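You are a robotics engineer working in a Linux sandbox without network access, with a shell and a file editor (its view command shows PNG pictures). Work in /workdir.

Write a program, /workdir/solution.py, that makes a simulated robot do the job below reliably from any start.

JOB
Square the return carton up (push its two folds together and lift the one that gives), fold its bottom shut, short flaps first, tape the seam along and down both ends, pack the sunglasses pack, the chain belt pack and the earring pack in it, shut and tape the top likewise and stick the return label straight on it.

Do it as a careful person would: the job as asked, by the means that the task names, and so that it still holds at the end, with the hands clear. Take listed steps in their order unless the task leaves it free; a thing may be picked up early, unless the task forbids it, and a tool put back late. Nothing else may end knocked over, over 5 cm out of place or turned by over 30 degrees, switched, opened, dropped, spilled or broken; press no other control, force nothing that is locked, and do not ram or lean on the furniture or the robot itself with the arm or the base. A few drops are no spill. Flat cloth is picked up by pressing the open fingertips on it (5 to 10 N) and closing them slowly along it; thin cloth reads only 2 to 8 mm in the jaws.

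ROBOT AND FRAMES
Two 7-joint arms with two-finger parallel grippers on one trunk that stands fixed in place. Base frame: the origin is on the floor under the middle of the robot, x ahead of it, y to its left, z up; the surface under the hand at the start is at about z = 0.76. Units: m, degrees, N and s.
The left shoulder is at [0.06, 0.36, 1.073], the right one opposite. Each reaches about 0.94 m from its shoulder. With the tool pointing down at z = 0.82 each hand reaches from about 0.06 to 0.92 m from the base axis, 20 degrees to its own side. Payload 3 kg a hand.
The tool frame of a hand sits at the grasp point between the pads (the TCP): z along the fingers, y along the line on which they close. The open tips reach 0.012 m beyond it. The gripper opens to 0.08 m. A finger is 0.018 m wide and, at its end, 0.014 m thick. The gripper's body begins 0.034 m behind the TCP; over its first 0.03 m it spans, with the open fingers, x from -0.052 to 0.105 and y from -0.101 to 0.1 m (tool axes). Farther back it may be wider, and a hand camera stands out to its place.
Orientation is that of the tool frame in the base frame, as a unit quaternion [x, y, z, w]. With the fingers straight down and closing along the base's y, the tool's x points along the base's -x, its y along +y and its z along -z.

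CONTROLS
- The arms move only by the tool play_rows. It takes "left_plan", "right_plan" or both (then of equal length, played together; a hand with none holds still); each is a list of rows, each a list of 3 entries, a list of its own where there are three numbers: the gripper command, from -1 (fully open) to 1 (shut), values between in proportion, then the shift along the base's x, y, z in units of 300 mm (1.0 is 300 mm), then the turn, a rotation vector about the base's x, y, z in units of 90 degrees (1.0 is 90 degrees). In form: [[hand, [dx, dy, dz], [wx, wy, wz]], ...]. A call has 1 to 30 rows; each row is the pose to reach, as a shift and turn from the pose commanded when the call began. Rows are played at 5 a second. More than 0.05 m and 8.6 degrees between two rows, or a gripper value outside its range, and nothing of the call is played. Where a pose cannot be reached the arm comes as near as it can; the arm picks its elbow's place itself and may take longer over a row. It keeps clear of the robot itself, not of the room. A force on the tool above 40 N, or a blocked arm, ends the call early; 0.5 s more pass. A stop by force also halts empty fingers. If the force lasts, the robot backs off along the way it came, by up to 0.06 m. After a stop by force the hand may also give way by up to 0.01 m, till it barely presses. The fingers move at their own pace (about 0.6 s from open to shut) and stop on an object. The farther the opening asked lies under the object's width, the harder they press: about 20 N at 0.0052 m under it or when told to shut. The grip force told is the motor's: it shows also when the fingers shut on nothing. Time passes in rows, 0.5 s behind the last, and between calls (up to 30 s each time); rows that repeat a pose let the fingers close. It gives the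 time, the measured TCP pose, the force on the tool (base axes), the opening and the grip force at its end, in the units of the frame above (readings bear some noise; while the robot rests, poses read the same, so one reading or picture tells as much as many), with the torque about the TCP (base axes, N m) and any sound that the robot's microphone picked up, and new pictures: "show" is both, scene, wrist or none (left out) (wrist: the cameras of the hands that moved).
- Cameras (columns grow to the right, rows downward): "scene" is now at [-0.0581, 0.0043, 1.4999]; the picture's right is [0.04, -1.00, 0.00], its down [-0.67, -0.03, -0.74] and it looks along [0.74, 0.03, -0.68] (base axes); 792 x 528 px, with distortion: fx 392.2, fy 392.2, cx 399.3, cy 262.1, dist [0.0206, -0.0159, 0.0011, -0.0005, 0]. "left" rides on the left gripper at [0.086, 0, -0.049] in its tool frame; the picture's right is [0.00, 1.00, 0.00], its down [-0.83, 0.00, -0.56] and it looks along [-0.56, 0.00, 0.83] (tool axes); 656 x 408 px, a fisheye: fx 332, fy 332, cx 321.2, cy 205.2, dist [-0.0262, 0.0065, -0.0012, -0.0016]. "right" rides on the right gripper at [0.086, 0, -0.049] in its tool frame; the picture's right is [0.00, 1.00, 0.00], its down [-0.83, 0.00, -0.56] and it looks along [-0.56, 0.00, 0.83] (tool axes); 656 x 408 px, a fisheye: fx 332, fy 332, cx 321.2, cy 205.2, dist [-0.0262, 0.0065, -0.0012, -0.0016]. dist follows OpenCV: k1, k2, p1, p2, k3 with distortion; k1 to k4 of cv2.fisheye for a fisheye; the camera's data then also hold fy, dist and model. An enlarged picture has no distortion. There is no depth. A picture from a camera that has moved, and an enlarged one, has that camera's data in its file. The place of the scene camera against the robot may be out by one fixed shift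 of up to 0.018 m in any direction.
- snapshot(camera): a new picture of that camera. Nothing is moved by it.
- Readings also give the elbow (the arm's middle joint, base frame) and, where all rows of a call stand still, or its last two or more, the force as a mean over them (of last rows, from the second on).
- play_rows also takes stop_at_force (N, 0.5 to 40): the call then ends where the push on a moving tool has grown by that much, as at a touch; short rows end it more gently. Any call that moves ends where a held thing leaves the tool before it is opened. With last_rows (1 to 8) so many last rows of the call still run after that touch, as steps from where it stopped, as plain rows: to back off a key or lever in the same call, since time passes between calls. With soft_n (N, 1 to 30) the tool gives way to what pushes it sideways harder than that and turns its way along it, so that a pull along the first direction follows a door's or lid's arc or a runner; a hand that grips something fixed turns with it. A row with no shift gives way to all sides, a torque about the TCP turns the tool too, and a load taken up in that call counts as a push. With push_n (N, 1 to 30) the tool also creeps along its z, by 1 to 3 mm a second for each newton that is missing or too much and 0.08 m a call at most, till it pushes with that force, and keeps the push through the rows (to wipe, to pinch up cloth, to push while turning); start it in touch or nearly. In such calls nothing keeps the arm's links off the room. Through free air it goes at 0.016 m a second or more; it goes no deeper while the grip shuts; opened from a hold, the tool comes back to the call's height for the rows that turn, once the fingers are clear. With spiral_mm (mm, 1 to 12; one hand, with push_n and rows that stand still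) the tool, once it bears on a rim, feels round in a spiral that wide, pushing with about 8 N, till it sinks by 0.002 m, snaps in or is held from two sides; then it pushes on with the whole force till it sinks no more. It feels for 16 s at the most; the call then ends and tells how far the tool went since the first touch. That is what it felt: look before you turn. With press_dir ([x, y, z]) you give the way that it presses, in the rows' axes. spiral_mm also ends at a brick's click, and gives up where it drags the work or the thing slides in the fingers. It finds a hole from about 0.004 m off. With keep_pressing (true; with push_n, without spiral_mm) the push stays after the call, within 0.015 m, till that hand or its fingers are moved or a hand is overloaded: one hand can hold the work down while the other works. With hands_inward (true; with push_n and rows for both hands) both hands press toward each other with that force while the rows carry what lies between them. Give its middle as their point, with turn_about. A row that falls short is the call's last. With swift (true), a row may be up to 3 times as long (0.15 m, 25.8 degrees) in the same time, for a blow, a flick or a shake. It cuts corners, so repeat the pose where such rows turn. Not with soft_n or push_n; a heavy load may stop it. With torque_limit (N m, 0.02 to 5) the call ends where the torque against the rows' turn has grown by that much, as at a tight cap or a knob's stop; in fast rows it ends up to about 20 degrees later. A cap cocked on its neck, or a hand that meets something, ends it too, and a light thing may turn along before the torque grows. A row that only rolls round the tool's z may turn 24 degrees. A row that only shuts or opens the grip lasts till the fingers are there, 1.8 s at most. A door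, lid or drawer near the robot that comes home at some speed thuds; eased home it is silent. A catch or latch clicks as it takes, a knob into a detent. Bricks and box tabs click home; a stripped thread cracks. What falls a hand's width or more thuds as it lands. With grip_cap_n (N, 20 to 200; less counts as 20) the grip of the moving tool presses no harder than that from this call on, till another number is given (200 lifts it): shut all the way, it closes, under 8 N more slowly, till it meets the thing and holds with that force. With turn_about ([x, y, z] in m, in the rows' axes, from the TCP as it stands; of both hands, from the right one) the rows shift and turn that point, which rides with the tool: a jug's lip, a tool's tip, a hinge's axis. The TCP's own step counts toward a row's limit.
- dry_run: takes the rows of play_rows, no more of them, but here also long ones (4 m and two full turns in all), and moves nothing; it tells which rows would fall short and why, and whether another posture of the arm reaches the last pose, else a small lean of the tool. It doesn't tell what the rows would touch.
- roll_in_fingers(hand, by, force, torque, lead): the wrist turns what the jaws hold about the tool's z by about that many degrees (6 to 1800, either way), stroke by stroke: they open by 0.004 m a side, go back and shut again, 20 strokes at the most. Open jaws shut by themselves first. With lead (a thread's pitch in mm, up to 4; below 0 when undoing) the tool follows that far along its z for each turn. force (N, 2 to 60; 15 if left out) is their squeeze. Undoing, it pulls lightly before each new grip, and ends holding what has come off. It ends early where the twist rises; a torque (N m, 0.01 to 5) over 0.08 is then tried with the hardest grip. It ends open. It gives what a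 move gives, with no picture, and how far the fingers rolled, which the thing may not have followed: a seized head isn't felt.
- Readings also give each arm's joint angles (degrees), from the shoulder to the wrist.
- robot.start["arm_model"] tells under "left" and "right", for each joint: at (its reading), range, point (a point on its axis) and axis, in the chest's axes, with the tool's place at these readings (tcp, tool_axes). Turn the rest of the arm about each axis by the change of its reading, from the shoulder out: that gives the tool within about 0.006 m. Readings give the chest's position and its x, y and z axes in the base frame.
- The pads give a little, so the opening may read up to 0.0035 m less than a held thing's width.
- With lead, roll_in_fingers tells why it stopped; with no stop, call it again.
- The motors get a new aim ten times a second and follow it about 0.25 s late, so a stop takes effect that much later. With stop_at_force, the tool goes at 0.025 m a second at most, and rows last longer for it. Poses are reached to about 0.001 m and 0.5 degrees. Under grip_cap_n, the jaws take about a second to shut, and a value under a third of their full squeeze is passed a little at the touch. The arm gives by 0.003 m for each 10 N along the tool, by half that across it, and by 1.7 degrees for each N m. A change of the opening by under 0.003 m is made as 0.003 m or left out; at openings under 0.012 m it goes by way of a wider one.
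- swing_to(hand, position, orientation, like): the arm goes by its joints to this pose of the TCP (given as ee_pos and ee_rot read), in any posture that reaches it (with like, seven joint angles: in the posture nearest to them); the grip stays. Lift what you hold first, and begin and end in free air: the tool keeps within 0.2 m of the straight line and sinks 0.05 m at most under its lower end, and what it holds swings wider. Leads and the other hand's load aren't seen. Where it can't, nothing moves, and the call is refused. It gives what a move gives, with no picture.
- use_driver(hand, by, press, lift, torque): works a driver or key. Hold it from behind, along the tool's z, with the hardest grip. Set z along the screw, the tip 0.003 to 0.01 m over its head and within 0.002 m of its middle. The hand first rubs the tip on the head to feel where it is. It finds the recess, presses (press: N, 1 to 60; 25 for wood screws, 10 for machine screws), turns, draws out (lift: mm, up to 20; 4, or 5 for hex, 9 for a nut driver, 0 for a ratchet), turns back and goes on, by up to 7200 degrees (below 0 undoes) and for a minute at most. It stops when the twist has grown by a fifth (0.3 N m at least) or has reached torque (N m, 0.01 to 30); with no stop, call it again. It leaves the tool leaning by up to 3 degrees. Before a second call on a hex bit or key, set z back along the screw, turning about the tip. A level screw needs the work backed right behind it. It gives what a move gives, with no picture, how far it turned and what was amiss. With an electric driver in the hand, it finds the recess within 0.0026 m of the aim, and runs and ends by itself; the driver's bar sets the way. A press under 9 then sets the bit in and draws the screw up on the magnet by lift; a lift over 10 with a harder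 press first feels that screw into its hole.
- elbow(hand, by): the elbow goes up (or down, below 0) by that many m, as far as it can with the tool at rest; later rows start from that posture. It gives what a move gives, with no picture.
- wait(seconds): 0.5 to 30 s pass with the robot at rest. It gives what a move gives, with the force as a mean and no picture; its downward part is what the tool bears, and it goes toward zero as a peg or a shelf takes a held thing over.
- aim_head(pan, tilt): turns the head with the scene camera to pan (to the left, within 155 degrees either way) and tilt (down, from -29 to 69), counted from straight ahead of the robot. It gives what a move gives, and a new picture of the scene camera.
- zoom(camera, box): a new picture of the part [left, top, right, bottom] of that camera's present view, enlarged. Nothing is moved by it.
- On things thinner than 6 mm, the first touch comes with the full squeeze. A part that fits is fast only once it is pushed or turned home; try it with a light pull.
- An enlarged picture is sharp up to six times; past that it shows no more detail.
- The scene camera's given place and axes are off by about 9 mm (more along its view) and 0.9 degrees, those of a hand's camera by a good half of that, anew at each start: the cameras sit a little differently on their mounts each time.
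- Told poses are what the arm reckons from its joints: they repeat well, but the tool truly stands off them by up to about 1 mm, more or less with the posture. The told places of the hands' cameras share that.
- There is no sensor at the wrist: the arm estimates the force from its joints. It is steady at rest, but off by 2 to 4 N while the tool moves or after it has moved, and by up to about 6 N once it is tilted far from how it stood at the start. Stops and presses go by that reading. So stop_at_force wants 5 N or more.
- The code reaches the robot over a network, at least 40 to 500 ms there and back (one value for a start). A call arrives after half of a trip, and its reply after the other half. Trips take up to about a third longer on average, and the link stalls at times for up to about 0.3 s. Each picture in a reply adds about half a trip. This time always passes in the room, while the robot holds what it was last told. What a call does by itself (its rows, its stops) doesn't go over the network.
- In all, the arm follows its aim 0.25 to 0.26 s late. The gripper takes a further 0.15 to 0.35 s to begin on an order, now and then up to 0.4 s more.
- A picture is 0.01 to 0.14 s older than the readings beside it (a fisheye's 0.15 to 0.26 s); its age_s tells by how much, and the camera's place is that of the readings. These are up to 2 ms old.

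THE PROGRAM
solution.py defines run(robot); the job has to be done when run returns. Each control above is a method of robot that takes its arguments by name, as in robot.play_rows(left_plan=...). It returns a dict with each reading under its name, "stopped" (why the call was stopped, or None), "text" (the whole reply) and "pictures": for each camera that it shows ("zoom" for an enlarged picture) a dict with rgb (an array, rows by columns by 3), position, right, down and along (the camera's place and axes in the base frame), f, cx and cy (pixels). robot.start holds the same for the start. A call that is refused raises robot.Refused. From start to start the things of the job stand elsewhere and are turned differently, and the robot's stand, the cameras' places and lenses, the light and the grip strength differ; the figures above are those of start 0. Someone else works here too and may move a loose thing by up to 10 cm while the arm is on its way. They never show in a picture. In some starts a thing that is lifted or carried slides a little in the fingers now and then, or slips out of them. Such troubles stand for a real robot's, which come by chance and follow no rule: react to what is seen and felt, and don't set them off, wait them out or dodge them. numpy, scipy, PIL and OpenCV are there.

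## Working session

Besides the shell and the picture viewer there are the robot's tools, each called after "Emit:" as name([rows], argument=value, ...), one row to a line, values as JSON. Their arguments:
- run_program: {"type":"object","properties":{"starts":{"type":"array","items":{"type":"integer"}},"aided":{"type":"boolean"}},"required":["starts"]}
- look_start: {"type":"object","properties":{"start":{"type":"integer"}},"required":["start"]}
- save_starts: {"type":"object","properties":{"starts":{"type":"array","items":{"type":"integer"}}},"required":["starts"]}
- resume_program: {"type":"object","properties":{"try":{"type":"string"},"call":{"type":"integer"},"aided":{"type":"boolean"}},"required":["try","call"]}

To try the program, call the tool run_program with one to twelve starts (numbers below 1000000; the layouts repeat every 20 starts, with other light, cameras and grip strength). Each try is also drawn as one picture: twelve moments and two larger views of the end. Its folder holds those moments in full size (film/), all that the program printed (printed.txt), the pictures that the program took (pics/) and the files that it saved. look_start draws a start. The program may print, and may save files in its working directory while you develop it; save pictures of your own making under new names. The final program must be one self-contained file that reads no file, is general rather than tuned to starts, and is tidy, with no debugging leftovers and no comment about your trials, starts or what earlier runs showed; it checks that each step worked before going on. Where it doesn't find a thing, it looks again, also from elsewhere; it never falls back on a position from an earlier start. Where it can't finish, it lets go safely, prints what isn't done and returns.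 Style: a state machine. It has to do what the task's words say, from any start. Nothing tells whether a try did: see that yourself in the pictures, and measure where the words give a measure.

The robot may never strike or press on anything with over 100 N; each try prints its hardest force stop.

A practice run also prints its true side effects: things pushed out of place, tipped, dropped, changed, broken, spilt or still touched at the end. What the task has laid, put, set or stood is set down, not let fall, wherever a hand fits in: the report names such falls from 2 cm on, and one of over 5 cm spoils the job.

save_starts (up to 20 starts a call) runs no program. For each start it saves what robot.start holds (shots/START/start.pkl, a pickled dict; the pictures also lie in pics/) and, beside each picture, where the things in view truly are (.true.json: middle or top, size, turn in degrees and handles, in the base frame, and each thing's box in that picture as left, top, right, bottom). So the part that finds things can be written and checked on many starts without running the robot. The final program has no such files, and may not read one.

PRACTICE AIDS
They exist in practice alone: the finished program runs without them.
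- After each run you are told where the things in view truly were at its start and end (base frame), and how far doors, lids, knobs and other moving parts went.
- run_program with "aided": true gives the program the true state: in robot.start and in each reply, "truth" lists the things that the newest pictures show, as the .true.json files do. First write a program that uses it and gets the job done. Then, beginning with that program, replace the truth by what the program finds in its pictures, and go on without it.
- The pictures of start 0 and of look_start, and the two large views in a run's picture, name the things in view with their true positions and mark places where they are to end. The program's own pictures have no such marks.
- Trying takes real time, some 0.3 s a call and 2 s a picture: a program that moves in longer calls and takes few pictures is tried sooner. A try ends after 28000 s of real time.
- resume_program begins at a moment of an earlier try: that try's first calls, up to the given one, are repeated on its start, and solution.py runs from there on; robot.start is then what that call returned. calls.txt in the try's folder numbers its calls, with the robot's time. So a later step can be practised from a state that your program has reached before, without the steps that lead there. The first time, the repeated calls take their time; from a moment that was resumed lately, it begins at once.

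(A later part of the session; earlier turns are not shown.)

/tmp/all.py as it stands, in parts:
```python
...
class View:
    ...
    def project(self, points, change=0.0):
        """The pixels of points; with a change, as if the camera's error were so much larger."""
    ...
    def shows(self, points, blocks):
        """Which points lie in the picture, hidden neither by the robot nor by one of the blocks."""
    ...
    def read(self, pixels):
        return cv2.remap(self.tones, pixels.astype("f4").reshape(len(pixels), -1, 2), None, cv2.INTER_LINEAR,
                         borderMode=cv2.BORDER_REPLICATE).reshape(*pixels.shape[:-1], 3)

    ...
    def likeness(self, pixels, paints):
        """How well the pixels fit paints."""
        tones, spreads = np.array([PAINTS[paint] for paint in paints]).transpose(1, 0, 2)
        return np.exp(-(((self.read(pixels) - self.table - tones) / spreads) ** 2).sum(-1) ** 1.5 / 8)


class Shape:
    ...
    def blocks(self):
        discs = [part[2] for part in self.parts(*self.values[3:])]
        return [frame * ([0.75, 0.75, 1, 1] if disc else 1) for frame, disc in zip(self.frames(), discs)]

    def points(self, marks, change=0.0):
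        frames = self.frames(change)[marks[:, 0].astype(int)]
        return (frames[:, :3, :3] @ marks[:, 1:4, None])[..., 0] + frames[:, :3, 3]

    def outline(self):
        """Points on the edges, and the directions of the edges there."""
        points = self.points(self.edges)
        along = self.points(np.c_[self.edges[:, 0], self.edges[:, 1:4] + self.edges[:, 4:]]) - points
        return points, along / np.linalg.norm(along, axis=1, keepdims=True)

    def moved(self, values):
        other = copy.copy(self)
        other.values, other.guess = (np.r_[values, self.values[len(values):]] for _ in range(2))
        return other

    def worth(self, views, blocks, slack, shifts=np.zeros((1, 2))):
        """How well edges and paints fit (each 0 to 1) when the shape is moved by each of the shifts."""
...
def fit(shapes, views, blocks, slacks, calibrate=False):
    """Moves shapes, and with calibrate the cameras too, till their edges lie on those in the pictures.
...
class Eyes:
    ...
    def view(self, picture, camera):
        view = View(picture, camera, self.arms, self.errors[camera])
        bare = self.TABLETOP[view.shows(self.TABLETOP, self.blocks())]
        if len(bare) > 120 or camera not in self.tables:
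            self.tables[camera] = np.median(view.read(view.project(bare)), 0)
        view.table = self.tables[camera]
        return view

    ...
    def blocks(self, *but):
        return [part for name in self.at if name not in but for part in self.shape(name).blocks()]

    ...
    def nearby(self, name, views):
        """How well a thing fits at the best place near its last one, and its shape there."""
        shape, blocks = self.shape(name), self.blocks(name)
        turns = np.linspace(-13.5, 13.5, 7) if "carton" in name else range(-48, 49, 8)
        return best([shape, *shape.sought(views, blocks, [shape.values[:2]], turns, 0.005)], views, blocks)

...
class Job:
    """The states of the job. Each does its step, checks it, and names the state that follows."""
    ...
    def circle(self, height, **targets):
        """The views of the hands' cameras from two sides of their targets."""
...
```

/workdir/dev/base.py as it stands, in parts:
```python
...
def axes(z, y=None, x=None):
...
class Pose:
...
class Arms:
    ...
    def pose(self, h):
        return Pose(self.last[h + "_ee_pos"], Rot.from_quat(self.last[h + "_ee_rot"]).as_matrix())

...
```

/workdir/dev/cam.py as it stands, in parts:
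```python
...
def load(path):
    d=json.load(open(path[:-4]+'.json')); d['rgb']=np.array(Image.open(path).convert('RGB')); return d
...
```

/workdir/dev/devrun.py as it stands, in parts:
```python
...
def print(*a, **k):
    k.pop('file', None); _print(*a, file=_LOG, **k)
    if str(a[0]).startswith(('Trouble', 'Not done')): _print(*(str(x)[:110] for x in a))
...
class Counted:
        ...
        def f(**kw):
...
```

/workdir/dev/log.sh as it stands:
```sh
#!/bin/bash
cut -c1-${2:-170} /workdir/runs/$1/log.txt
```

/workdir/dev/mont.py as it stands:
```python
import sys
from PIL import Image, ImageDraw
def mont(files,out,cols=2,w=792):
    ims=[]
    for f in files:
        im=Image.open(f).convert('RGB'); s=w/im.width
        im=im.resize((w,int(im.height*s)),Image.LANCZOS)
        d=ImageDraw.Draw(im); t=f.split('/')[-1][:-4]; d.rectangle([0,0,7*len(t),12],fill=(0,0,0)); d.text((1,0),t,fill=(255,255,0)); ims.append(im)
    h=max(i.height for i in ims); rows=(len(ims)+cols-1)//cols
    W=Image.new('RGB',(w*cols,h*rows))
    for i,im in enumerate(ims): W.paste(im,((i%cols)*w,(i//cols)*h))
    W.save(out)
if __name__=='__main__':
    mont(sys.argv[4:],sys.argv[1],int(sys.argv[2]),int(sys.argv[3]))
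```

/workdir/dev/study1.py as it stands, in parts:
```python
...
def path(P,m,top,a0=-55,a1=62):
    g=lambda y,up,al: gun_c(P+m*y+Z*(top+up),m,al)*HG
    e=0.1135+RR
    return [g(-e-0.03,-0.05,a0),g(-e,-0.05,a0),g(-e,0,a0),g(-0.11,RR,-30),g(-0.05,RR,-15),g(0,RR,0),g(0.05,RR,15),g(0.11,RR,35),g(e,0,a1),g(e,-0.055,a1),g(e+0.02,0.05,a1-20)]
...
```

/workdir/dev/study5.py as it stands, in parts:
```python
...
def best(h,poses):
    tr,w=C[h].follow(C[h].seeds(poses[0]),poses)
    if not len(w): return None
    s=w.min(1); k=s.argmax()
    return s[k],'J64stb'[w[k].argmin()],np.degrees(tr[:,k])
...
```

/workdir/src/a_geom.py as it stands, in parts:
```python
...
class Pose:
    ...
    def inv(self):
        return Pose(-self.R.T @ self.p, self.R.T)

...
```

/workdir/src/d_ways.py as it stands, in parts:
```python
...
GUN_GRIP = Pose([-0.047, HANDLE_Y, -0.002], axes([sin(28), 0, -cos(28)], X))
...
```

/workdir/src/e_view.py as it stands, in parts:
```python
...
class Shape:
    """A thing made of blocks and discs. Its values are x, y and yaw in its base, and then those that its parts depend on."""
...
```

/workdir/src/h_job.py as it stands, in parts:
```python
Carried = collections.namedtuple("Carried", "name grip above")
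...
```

View /workdir/runs/062_start40/film.png

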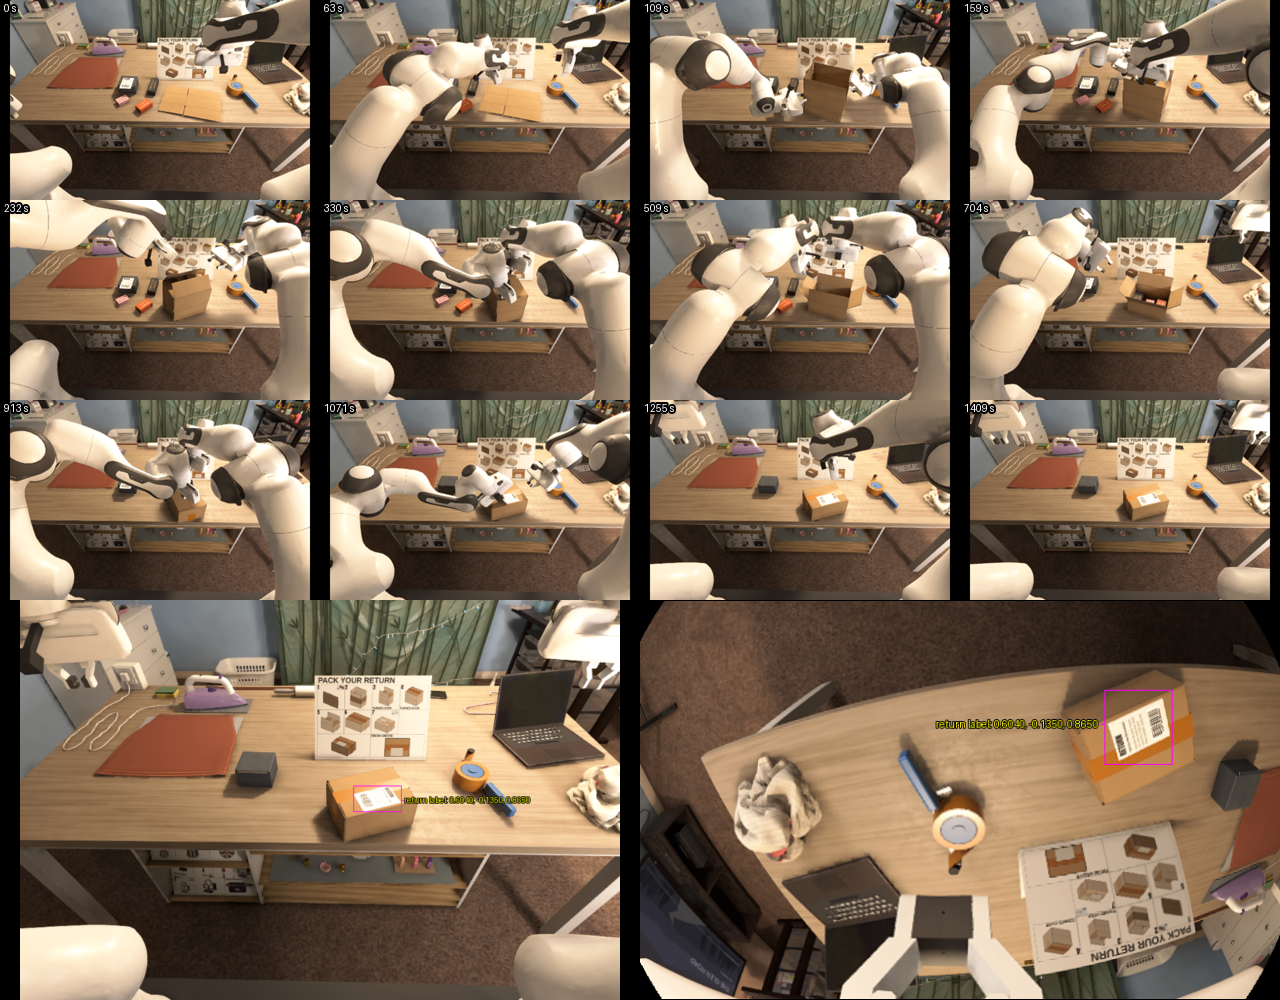

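```bash
cd /workdir; ls runs/062_start40/pics | sed -n '1,3p;$p'; cat dev/data.py | head -60
```

```text
000_left.json
000_left.png
000_right.json
803_right.png
"""recorded looks: (pictures, readings, truth)"""
import sys; sys.path.insert(0,'/workdir/dev')
from per import *
CAL=pickle.load(open('/workdir/dev/cal.pkl','rb'))
def pic(path):
    d=json.load(open(path[:-4]+'.json')); d={k:np.array(v) if isinstance(v,list) else v for k,v in d.items()}
    d['rgb']=np.array(PIL.Image.open(path).convert('RGB')); return d
def looks(run):
    T={}; d=f'/workdir/runs/{run}'
    ns=[n for n in range(2000) if all(os.path.exists(f'{d}/pics/{n+k:03d}_{c}.png') for k,c in enumerate(('zoom','left','right')))]
    for f in sorted(glob.glob(d+'/look_*.pkl')):
        l=pickle.load(open(f,'rb')); T.update(l['truth'])
        if l['was'] is None: continue
        def match(n): return all(abs(np.linalg.norm(np.array(json.load(open(f'{d}/pics/{n+1+k:03d}_{h}.json'))['position'])-(Pose(l['last'][h+'_ee_pos'],Rot.from_quat(l['last'][h+'_ee_rot']).as_matrix())*[0.086,0,-0.049])))<0.004 for k,h in enumerate(SIDES))
        ok=[n for n in ns if n>=l['n']-2 and match(n)]
        if not ok: continue
        n=ok[0]; fs={'scene':f'{d}/pics/{n:03d}_zoom.png','left':f'{d}/pics/{n+1:03d}_left.png','right':f'{d}/pics/{n+2:03d}_right.png'}
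        l['files']=fs; l['T']=dict(T); l['start']=int(run.split('start')[1]); l['run']=run
        yield l
def eyes_of(l):
    __import__('gc').collect(); A=arms_of({},l['last']); E=Eyes(A); err,tab,at=CAL[l['start']]; E.errors={c:e.copy() for c,e in err.items()}; E.tables=dict(tab)
    for k in at:
        key={'gun':'blue tape gun','label':'return label','flat carton':'none'}.get(k,k+' pack')
        if key in l['T'] and k!='label' and k!='gun': E.at[k]=placed(*true_pose(l['T'],k))
        elif k!='flat carton': E.at[k]=Pose(*at[k])
    if l['state'] not in ('make_room','survey') and l['name']!='flat carton':
        t=np.array(carton_truth(dict(l,was=l['was'] if l['name']=='carton' else (np.array(l['T']['return carton']['centre'])-[.08,0,0],turn(Z,70))))[0]); E.rim=RIM[l['end']]
        E.at['carton']=placed(*t[:3]); E.angles=np.nan_to_num(t[4:],nan=0 if l['name']!='carton' else 88)
        for k in PACKS:
            if k in E.at and k!=l['name'] and np.linalg.norm((E.at[k].p-E.at['carton'].p)[:2])<.1: del E.at[k]
    E.at[l['name']]=Pose(*l['was'])
    def take(*a,**k): E.views=[E.view(pic(f),c) for c,f in l['files'].items()]; return E.views
    E.take=take
    return E
def carton_truth(l):
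    T=l['T']; c=T['return carton']; was=Pose(*l['was']); new=l['truth']
    n=heading(c['yaw']+90); s=1 if n[:2]@(was.p-c['centre'])[:2]>0 else -1
    ws=[np.array(T[k]['centre']) for k in ('back wall','left wall','right wall') if k in new]
    if ws: s=1 if n[:2]@(ws[0]-c['centre'])[:2]>0 else -1
    P=np.array(c['centre'])+0.08175*heading(c['yaw']+s*T['left wall']['now'])
    b=placed(P[0],P[1],was.yaw+wrap(c['yaw']-was.yaw,180)); ang=[np.nan]*4
    for k,t in new.items():
        if k.endswith(l['end']+' flap'):
            v=b.inv()*t['pivot']; ang[(0 if v[0]>0 else 1) if abs(v[0])/.11>abs(v[1])/.08 else (2 if v[1]>0 else 3)]=t['now']
    return [*b.p[:2],b.yaw,T['left wall']['now'],*ang],'return carton' in new
if __name__=='__main__':
    for l in looks(sys.argv[1]):
        if l['name']=='carton':
            t,ok=carton_truth(l); was=Pose(*l['was']); print(l['n'],l['state'],l['end'][0],ok,np.round((np.array(t[:2])-was.p[:2])*1000),round(t[2]),round(wrap(t[2]-was.yaw)),np.round(t[3:]))
```

```bash
cd /workdir; for r in 21 28; do echo "#### $r"; dev/log.sh 062_start$r 130 | sed 's/^ *//' | grep -v "locate carton 0.[4-9]" | awk '/== check_label/{n++} n<2' | grep -v "^== \(check_gun\|hold_shut\|run_gun\|check_tape\|spread\|fold\)" | tail -n +9; done
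```

```text
#### 21
15 anywhere chain belt 0.64 [0.511 0.088 0.76 ] -4 err [-0.2  0.7] -0.1 cpu 6
15 anywhere earring 0.67 [0.581 0.265 0.76 ] 72 err [0.3 0.1] -1.0 cpu 6
15 calibrate flat err [ 1.2 -0.6] 0.4 labe err [ 0.9 -0.5] 0.1 gun err [-0.3 -0.1] -0.3 sung err [-0.5  0. ] 0.4 chai err [-0.
== make_room call 15 t=29.4 rt=102
21 locate flat carton 0.53 [ 0.617 -0.164] -96 off [0. 1.] 0 err [1.6 0.2] 0.4
28 locate flat carton 0.46 [ 0.588 -0.204] -110 off [1. 1.] 0 err [1.  0.4] 0.0
== make_room call 28 t=80.2 rt=145
== square call 28 t=80.2 rt=145
40 locate flat carton 0.57 [ 0.587 -0.204] -110 off [-0. -0.] -0 err [0.5 0.2] -0.1
== check_square call 47 t=131.9 rt=202
== align call 90 t=223.2 rt=336
119 locate gun 0.60 [ 0.649 -0.524] 16 off [-0. -1.] -0 err [-0.6 -1.1] -0.4
129 in_hand 1 0.48 [ 1.000e-03 -3.000e-03  1.892e+00]
refused swing_to it found no way there; nothing moved
145 locate gun 0.60 [ 0.653 -0.522] 16 off [3. 1.] 0 err [-0.5 -0.5] -0.1
151 taped [1 1 1 1 1 0 0] 0.56 [  0.589  -0.116 112.749]
== turn_round call 151 t=351.2 rt=521
198 locate gun 0.60 [ 0.653 -0.522] 16 off [0. 0.] -0 err [-0.4 -0.4] -0.1
208 in_hand 1 0.48 [ 0.000e+00 -1.000e-03  1.987e+00]
refused swing_to it found no way there; nothing moved
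224 locate gun 0.60 [ 0.651 -0.523] 16 off [ 2. -0.] 0 err [-0.7 -0.4] -0.1
230 taped [1 1 1 1 1 1 1] 0.52 [  0.59   -0.114 109.905]
== flip call 230 t=507.8 rt=701
== check_flip call 242 t=540.4 rt=733
== pack call 277 t=599.4 rt=794
283 locate sunglasses 0.53 [0.676 0.112] 16 off [-0. -1.] -0 err [-0.9 -0.5] 0.1
290 locate sunglasses 0.52 [0.701 0.097] 35 off [-5. -0.] -11 err [-0.5 -1.1] -0.2
== pack call 290 t=621.5 rt=816
295 locate sunglasses 0.53 [0.702 0.097] 35 off [ 0. -0.] -0 err [-0.2 -1.2] -0.2
302 locate sunglasses 0.53 [0.731 0.097] 50 off [-0. -0.] 0 err [ 0.4 -0.3] -0.1
== pack call 302 t=636.7 rt=834
308 locate sunglasses 0.44 [0.732 0.097] 50 off [0. 0.] -0 err [ 0.6 -0.1] -0.4
326 inside 1 0.59 [ 0.589 -0.14  69.895]
== pack call 326 t=677.3 rt=886
332 locate chain belt 0.61 [0.511 0.087] -4 off [ 0. -0.] 0 err [ 0.2 -0. ] -0.0
339 locate chain belt 0.62 [0.511 0.131] -4 off [ 0. -1.] 0 err [0.4 0.1] 0.2
== pack call 339 t=697.9 rt=906
345 locate chain belt 0.59 [0.511 0.131] -4 off [-0. -0.] 0 err [ 0.3 -0.2] 0.3
363 inside -1 0.57 [ 0.59  -0.144 69.721]
== pack call 363 t=736.7 rt=955
368 locate earring 0.31 NO [0.581 0.265] 73 off [-0.  1.] 1 err [0.  0.3] 0.0
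at pack:1736>shove:1369>see:1173
Trouble in pack: the earring is not where it was
== review call 368 t=745.9 rt=963
379 locate label 0.63 [0.696 0.245] 1 off [-1. -0.] -0 err [ 0.3 -1. ] 0.1
382 locate gun 0.52 [ 0.651 -0.523] 16 off [-0.  1.] -0 
385 locate earring 0.65 [0.581 0.264] 72 off [-0. -1.] -0 err [ 0.1 -0.9] -0.6
== pack call 385 t=760.0 rt=990
390 locate earring 0.43 [0.581 0.265] 73 off [0. 1.] 0 err [0.1 0.4] -0.2
397 locate earring 0.54 [0.569 0.265] 31 off [2. 1.] 3 err [ 0.3 -0.5] -0.2
== pack call 397 t=788.1 rt=1012
404 locate earring 0.54 [0.569 0.264] 30 off [-1. -1.] -1 err [-0.4 -1.5] -0.7
422 inside 0 0.56 [ 0.59  -0.144 69.553]
== pack call 422 t=836.6 rt=1073
== align call 462 t=931.9 rt=1219
490 locate gun 0.59 [ 0.651 -0.523] 16 off [ 0. -1.] 0 err [-0.7 -0.4] -0.1
500 in_hand 1 0.41 [-0.    -0.002  2.   ]
refused swing_to it found no way there; nothing moved
516 locate gun 0.59 [ 0.651 -0.523] 15 off [ 2. -0.] -0 err [-0.7 -1.4] -0.6
522 taped [1 1 1 1 1 0 0] 0.55 [  0.589  -0.115 111.833]
== turn_round call 522 t=1052.1 rt=1414
571 locate gun 0.59 [ 0.651 -0.523] 15 off [0. 0.] -0 err [-0.7 -1.3] -0.6
581 in_hand 1 0.35 [-0.000e+00 -1.000e-03  1.405e+00]
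596 locate gun 0.59 [ 0.652 -0.524] 16 off [ 2. -1.] -0 err [-0.4 -0.7] -0.4
602 taped [1 1 1 1 1 1 1] 0.50 [  0.59   -0.115 109.407]
== peel call 602 t=1213.9 rt=1645
612 locate label 0.62 [0.697 0.245] 1 off [0. 0.] 0 err [ 0.8 -0.8] 0.5
== stick call 616 t=1245.9 rt=1670
== check_label call 631 t=1283.9 rt=1733
643 paper None 0.29 [ 0.001 -0.    -0.019]
== smooth call 643 t=1303.0 rt=1752
#### 28
15 anywhere chain belt 0.62 [ 0.463 -0.014  0.76 ] -24 err [-0.6  0.4] -0.6 cpu 5
15 anywhere earring 0.62 [0.488 0.107 0.76 ] 66 err [-1.6 -0.2] -0.1 cpu 6
15 calibrate flat err [ 0.3 -0.1] 0.4 labe err [-1.  -0.5] -0.6 gun err [-0.4  1.9] 0.2 sung err [-0.9 -0.4] -0.4 chai err [-0
== make_room call 15 t=25.9 rt=97
23 locate flat carton 0.54 [ 0.509 -0.312] -82 off [-0. -1.] -0 err [ 0. -1.] 0.4
30 locate flat carton 0.51 [ 0.51  -0.313] -98 off [ 0. -2.] 0 err [-0.3 -1.2] 0.2
== make_room call 30 t=74.2 rt=137
== square call 30 t=74.2 rt=137
39 locate flat carton 0.55 [ 0.511 -0.312] -98 off [1. 1.] 0 err [ 0.7 -0.1] 0.5
== check_square call 46 t=108.0 rt=177
== align call 92 t=186.1 rt=295
119 locate gun 0.42 [ 0.607 -0.604] 9 off [ 2. -2.] 0 err [ 1.6 -0.4] 0.4
129 in_hand 1 0.30 [-1.000e-03 -4.000e-03  1.948e+00]
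145 locate gun 0.43 [ 0.606 -0.602] 9 off [ 2. -0.] 0 err [ 1.4 -0.1] 0.2
152 taped [1 1 1 1 1 0 0] 0.47 [  0.525  -0.26  111.809]
== turn_round call 152 t=288.3 rt=460
197 locate gun 0.42 [ 0.606 -0.602] 9 off [-0.  0.] 0 err [ 1.4 -0.1] 0.2
207 in_hand 1 0.32 [-0.001 -0.002  0.8  ]
223 locate gun 0.43 [ 0.606 -0.602] 9 off [2. 0.] 0 err [1.4 0.3] 0.4
230 taped [1 1 1 1 1 1 1] 0.42 [  0.526  -0.26  109.449]
== flip call 230 t=409.2 rt=616
== check_flip call 242 t=435.4 rt=648
== pack call 272 t=473.9 rt=696
277 locate sunglasses 0.55 [0.634 0.011] -1 off [-0. -1.] -0 err [-1.  -1.5] -0.6
284 locate sunglasses 0.54 [ 0.635 -0.015] 33 off [-0.  4.] -12 err [ 0.6 -1.7] -0.2
== pack call 284 t=488.7 rt=713
291 locate sunglasses 0.57 [ 0.633 -0.015] 33 off [-1. -0.] -0 err [-0.7 -1.8] -0.3
309 inside 1 0.45 [ 0.526 -0.288 71.534]
== pack call 309 t=523.7 rt=751
315 locate chain belt 0.57 [ 0.464 -0.013] -23 off [0. 0.] 0 err [-0.   0.5] -0.5
325 locate carton 0.36 [ 0.528 -0.29 ] 71 off [ 2. -3.] -0 [  1 -50 -51 -35 -31] err [ 2.1 -3.9] 0.2 Bt=-36 Ft=-35 LW=90 Lt=-4
333 inside -1 0.43 [ 0.527 -0.291 70.717]
== pack call 333 t=555.7 rt=785
341 locate earring 0.55 [0.489 0.107] 65 off [1. 0.] -1 err [-0.7  0.5] -1.0
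359 inside 0 0.44 [ 0.525 -0.292 71.117]
== pack call 359 t=591.2 rt=828
== align call 403 t=673.2 rt=957
434 locate gun 0.42 [ 0.606 -0.602] 9 off [-0. -0.] -0 err [1.1 0.2] 0.4
444 in_hand 1 0.29 [-1.000e-03 -6.000e-03  2.906e+00]
refused swing_to it found no way there; nothing moved
460 locate gun 0.42 [ 0.606 -0.602] 9 off [ 1. -0.] 0 err [ 0.9 -0.3] 0.4
467 taped [1 1 1 1 1 0 0] 0.50 [  0.525  -0.26  111.955]
== turn_round call 467 t=773.5 rt=1143
515 locate gun 0.43 [ 0.606 -0.602] 9 off [ 0. -0.] 0 err [ 0.9 -0.4] 0.4
523 locate carton 0.39 [ 0.526 -0.266] 109 off [ 1. -6.] -1 [ 1 88 88 88 88] err [ 0.6 -4.9] -1.4 Bt=90 Ft=90 LW=90 Lt=90 Rt=9
525 in_hand 1 0.28 [-0.001 -0.003  0.436]
refused swing_to it found no way there; nothing moved
541 locate gun 0.42 [ 0.605 -0.602] 9 off [1. 0.] 0 err [1.2 0. ] 0.5
548 taped [0 0 1 1 1 1 1] 0.44 [  0.525  -0.261 109.822]
561 locate gun 0.42 [ 0.605 -0.602] 10 off [-0. -0.] 0 err [ 1.  -0.1] 0.5
569 locate carton 0.34 [ 0.526 -0.266] 109 off [ 2. -5.] -1 [ 1 88 88 88 88] err [ 1.3 -6.3] -0.5 Bt=90 Ft=90 LW=90 Lt=90 Rt=9
571 in_hand 1 0.26 [-0.001 -0.003  0.35 ]
refused swing_to it found no way there; nothing moved
587 locate gun 0.43 [ 0.605 -0.602] 9 off [ 1. -0.] 0 err [ 1.2 -0.2] 0.2
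594 taped [0 0 1 1 1 1 1] 0.44 [  0.525  -0.262 109.776]
607 locate gun 0.42 [ 0.605 -0.602] 9 off [-0.  0.] 0 err [1. 0.] 0.2
615 locate carton 0.34 [ 0.526 -0.266] 109 off [ 1. -5.] -1 [ 1 88 88 88 88] err [ 1.3 -6.5] -0.4 Bt=90 Ft=90 LW=90 Lt=90 Rt=9
617 in_hand 1 0.27 [-1.000e-03 -7.000e-03  3.222e+00]
refused swing_to it found no way there; nothing moved
633 locate gun 0.43 [ 0.606 -0.602] 9 off [ 2. -0.] 0 err [ 1.2 -0.2] 0.5
640 taped [1 1 1 1 1 1 1] 0.44 [  0.525  -0.262 109.838]
== peel call 640 t=1057.5 rt=1629
649 locate label 0.58 [0.647 0.141] 7 off [ 1. -1.] 1 err [ 0.5 -1.7] 0.1
== stick call 653 t=1080.7 rt=1650
661 locate carton 0.36 [ 0.525 -0.263] 109 off [-0. -2.] -1 [-1 88 88 88 88] err [ 0.2 -3.3] -0.1 Bt=90 Ft=90 LW=90 Lt=90 Rt=9
== check_label call 670 t=1117.9 rt=1709
681 paper None 0.28 [ 1.000e-03  1.000e-03 -1.147e+00]
== smooth call 681 t=1130.6 rt=1721
```

```bash
cd /workdir/runs/062_start28; ls pics | grep png | sed -n '1,400p' | tr '\n' ' ' | grep -o "5[1-5][0-9]_[a-z]*\|6[34][0-9]_[a-z]*" | tr '\n' ' '; grep -n "^5[2-4][0-9] " joints.txt | sed 's/| l .*| r/r/; s/q\[.*\]//' | cut -c1-130
```

```text
512_right 513_zoom 514_left 521_zoom 522_left 523_right 529_zoom 530_left 531_right 539_zoom 540_left 541_right 547_zoom 548_left 549_right 553_zoom 554_left 555_right 638_zoom 639_left 640_right 645_right 646_zoom 647_left 327:520 play_rows 852.2 r [ 0.647 -0.595  0.954] F[2.1, 0.5, -8.5] o22.1/28  
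328:526 play_rows 854.6 r [ 0.628 -0.561  0.887] F[3.6, 0.6, -6.2] o22.1/28  
329:527 play_rows 856.4 r [ 0.622 -0.542  0.888] F[2.3, -1.1, -9.2] o22.1/28  
330:528 play_rows 859.1 r [ 0.621 -0.542  0.94 ] F[1.6, -0.8, -7.3] o22.1/28  
331:529 play_rows 863.7 r [ 0.591 -0.453  1.041] F[2.3, -1.6, -0.2] o22.1/28  rip
332:530 play_rows 868.4 r [ 0.554 -0.342  1.04 ] F[2.9, -0.1, 1.2] o22.1/28  rip, rip, rip
333:531 play_rows 871.2 r [ 0.59  -0.452  1.104] F[3.2, 2.5, -7.1] o22.1/28  snap
334:532 swing_to 873.9 r [ 0.588 -0.537  0.991] F[1.5, 0.7, -6.3] o22.1/29  
335:533 swing_to 876.6 r [ 0.563 -0.629  0.907] F[0.3, 0.6, -5.7] o22.1/28  
336:534 play_rows 878.3 r [ 0.561 -0.626  0.812] F[2.5, -0.5, -6.1] o22.1/28  
337:535 play_rows 879.8 r [ 0.561 -0.627  0.789] F[1.8, 1.9, -6.3] o22.1/28  
338:536 play_rows 881.6 r [ 0.562 -0.626  0.791] F[2.7, 1.9, 0.2] o50.1/0  
339:537 play_rows 882.9 r [ 0.56  -0.626  0.909] F[0.9, -0.6, -2.2] o50.1/0  
340:538 play_rows 884.3 r [ 0.56  -0.626  0.909] F[1.0, -0.2, -1.7] o50.1/0  
341:542 swing_to 888.3 r [ 0.56  -0.626  0.909] F[2.1, 0.6, -2.5] o50.1/0  
342:543 swing_to 893.9 r [ 0.546 -0.439  1.103] F[0.8, -1.4, -3.2] o50.1/0  
343:544 swing_to 895.1 r [ 0.586 -0.446  1.003] F[0.2, -0.8, -0.4] o50.1/0  
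344:545 play_rows 896.2 r [ 0.586 -0.446  1.003] F[0.1, -1.6, -1.4] o80.1/0  
345:549 swing_to 901.3 r [ 0.587 -0.446  1.003] F[-0.5, -1.4, -1.3] o80.1/0  
```

```bash
cd /workdir/runs/062_start28/pics; python3 /workdir/dev/mont.py /tmp/m.png 3 520 513_zoom.png 514_left.png 515_right.png 538_right.png 539_zoom.png 540_left.png 2>&1 | tail -1; ls | grep png | awk -F_ '$1>=505 && $1<=545' | tr '\n' ' '
```

```text
FileNotFoundError: [Errno 2] No such file or directory: '515_right.png'
505_zoom.png 506_left.png 507_right.png 512_right.png 513_zoom.png 514_left.png 521_zoom.png 522_left.png 523_right.png 529_zoom.png 530_left.png 531_right.png 539_zoom.png 540_left.png 541_right.png 
```

```bash
cd /workdir; cat > dev/shots.py <<'EOF'
"""views of a dev run by call number"""
import sys,os,glob,pickle,json
import numpy as np, PIL.Image
exec(compile(''.join(open('/workdir/src/'+f).read() for f in sorted(os.listdir('/workdir/src'))),'/tmp/all.py','exec'))
def undump(path):
    class U(pickle.Unpickler):
        def persistent_load(self, pid):
            if pid[0] == 'Carried': return Carried(*pid[1])
            o = object.__new__(Pose); o.__dict__.update(pid[1]); return o
    return U(open(path, 'rb')).load()
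def files(run):
    d=f'/workdir/runs/{run}'; sh=sorted(int(f.split('_')[-1][:-4]) for f in glob.glob(d+'/shot_*.pkl'))
    ps=sorted((f for f in glob.glob(d+'/pics/*.png') if not os.path.basename(f).startswith('000')),key=lambda f:int(os.path.basename(f).split('_')[0]))
    return dict(zip(sh[::-1],ps[::-1]))
class Rb:
    Refused=RuntimeError
def job_at(run,call):
    """job in the last state before the call"""
    d=f'/workdir/runs/{run}'; n=max(k for k in (int(f.split('_')[-1][:-4]) for f in glob.glob(d+'/state_*.pkl')) if k<=call)
    state,j,a,e,s0=undump(f'{d}/state_{n}.pkl'); F=files(run); R=Rb(); R.start={**pickle.load(open(f'{d}/shot_{min(F):03d}.pkl','rb'))[0],**s0}
    job=Job(R); job.__dict__.update(j); job.arms.__dict__.update(a); job.eyes.__dict__.update(e); job.at=job.eyes.at; job.run=run; job.F=F
    return job
def views(job,*calls):
    out=[]
    for c in calls:
        last,pics=pickle.load(open(f'/workdir/runs/{job.run}/shot_{c:03d}.pkl','rb')); job.arms.last=last
        cam,p=next(iter(pics.items())); p['rgb']=np.array(PIL.Image.open(job.F[c]).convert('RGB'))
        out.append(job.eyes.view(p,'scene' if cam=='zoom' else cam)); out[-1].truth=last.get('truth')
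    return out
def draw(V,shapes,blocks,path,w=520,spots=True):
    ims=[]
    for v in V:
        im=v.picture['rgb'].copy()
        for s in shapes:
            solid=[*blocks,*s.blocks()]; pts=s.outline()[0]
            for u in v.project(pts[v.shows(pts,solid)]): cv2.circle(im,tuple(int(round(k)) for k in u),1,(0,255,0),-1)
            if spots and len(s.spots):
                pts=s.points(s.spots); g=v.shows(pts,solid)
                if g.any():
                    px=v.project(pts[g]); L=v.likeness(px[None],s.paints[g])[0]
                    for u,l in zip(px,L): cv2.circle(im,tuple(int(round(k)) for k in u),2,(0,0,255) if l>.5 else (255,0,255),-1)
        ims.append(cv2.resize(im,(w,int(w*.68)),interpolation=cv2.INTER_AREA))
    while len(ims)%3 and len(ims)>3: ims.append(ims[0]*0)
    PIL.Image.fromarray(np.concatenate([np.concatenate(ims[k:k+3],1) for k in range(0,len(ims),3)])).save(path)
EOF
cat > /tmp/t2.py <<'EOF'
import sys; sys.path.insert(0,'/workdir/dev')
from shots import *
job=job_at('062_start28',523); E=job.eyes
print(sorted(k for k in job.F if 510<k<550))
V=views(job,521,522,523); m,s=E.nearby('carton',V); print(m,s.values,s.worth(V,E.blocks('carton'),.001).ravel(),fit([s.moved(s.values)],V,E.blocks('carton'),(.001,)))
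for v in V: print(v.camera,v.table,s.worth([v],E.blocks('carton'),.001).ravel())
job=job_at('062_start28',548); W=views(job,546,547,548); m2,s2=job.eyes.nearby('carton',W); print(m2,s2.values)
draw(V,[s],E.blocks('carton'),'/tmp/a.png'); draw(W,[s2],E.blocks('carton'),'/tmp/b.png')
PIL.Image.fromarray(np.concatenate([np.array(PIL.Image.open(f)) for f in ('/tmp/a.png','/tmp/b.png')])).save('/tmp/m.png')
EOF
OMP_NUM_THREADS=1 python3 /tmp/t2.py
```

```text
[513, 514, 515, 521, 522, 523, 524, 525, 539, 540, 541, 546, 547, 548]
0.3916077131287199 [  0.52588674  -0.26622259 108.63369621   1.06577932  88.00000064
  87.99999966  87.9998521   87.99997868] [0.49904003 0.3660109 ] 0.42118343826957955
scene [4.868002  0.4070012 0.7506786] [0.52635479 0.34038728]
left [4.8754563  0.46767396 0.82055974] [0.34080738 0.08673303]
right [4.8793964  0.46009886 0.8273945 ] [0. 0.]
0.44976977176094013 [  0.52488747  -0.2618627  109.60792387   0.15269711  88.00000471
  88.00000012  87.99994163  87.99997276]
```

View /tmp/m.png

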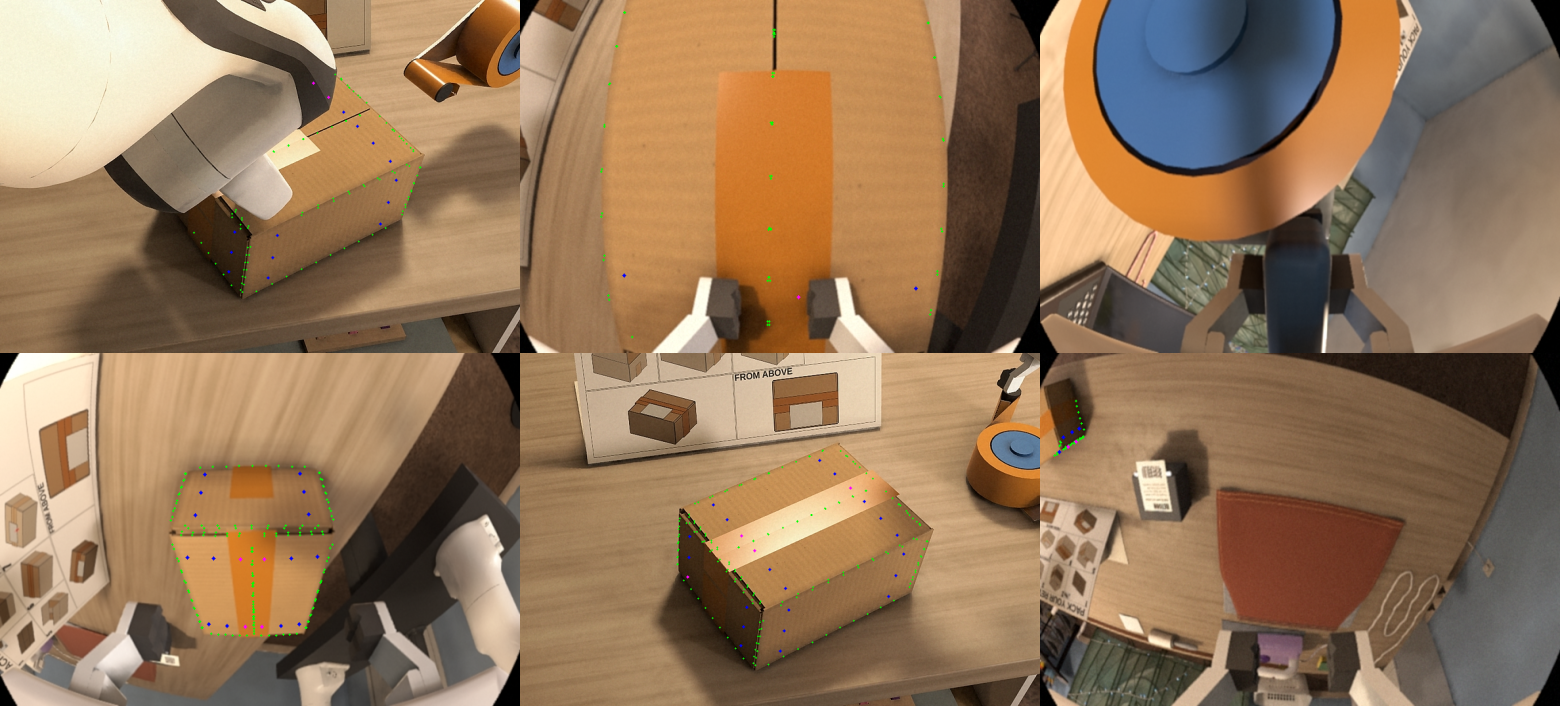

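```bash
cd /workdir; cat > /tmp/t2.py <<'EOF'
import sys; sys.path.insert(0,'/workdir/dev')
from shots import *
job=job_at('062_start28',523); E=job.eyes
def say(s,V,B):
    for v in V:
        pts=s.points(s.spots); g=v.shows(pts,[*B,*s.blocks()])
        print(' ',v.camera,np.round(s.worth([v],B,.001).ravel(),2),round(fit([s.moved(s.values)],[v],B,(.001,)),2),g.sum(),v.shows(s.outline()[0],[*B,*s.blocks()]).sum())
        if g.any():
            T=v.read(v.project(pts[g])[None])[0]-v.table
            for p in set(s.paints[g]): print('     ',p,np.round(np.percentile(T[s.paints[g]==p],[15,50,85],axis=0).T,2).tolist())
V=views(job,513,514,515); m,s=E.nearby('gun',V); print(m,s.values); say(s,V,E.blocks('gun'))
W=views(job,524,525); jaws=Pose(0*Z,axes(Y,X))
gun=Shape(gun_parts,[0,0,0],[.006,.006,4],job.arms.pose('right')*jaws,jaws.inv()*GUN_GRIP.inv())
m,g=best([gun],W,E.blocks('gun')); print(m,g.values); say(g,W,E.blocks('gun'))
draw([V[0],V[2]],[s],E.blocks('gun'),'/tmp/a.png',640); draw(W,[g],E.blocks('gun'),'/tmp/b.png',640)
PIL.Image.fromarray(np.concatenate([np.array(PIL.Image.open(f)) for f in ('/tmp/a.png','/tmp/b.png')])).save('/tmp/m.png')
EOF
OMP_NUM_THREADS=1 python3 /tmp/t2.py
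```

```text
0.42674248144526944 [ 0.60594525 -0.60239719  9.39424213]
  scene [0.32 0.25] 0.19 36 114
      tape [[-0.87, -0.51, -0.17], [-0.4, 0.49, 0.59], [-0.83, 1.01, 1.39]]
      handle [[-1.25, -1.09, -0.9], [-0.7, -0.4, -0.16], [-1.16, -0.82, -0.41]]
  left [0. 0.] 0.0 0 0
  right [0.78 0.42] 0.65 38 98
      tape [[-0.19, -0.14, 0.07], [0.16, 0.44, 0.5], [0.54, 1.23, 1.53]]
      handle [[-0.55, -0.35, -0.12], [-1.02, -0.66, -0.47], [-1.6, -1.2, -0.96]]
0.28165380264118073 [-0.00091897 -0.00252633  0.43638983]
  scene [0.3 0.1] 0.24 27 87
      tape [[-1.22, -0.63, -0.32], [-0.51, 0.52, 0.65], [-1.06, 0.93, 1.67]]
      handle [[-0.94, -0.42, -0.28], [-0.45, 0.05, 0.61], [-0.89, 0.06, 1.64]]
  right [0.6  0.26] 0.45 21 50
      tape [[-0.29, -0.27, -0.13], [0.35, 0.47, 0.51], [0.53, 1.13, 1.37]]
      handle [[-1.2, -1.15, -1.08], [-0.67, -0.13, -0.01], [-1.18, -0.43, -0.31]]
```

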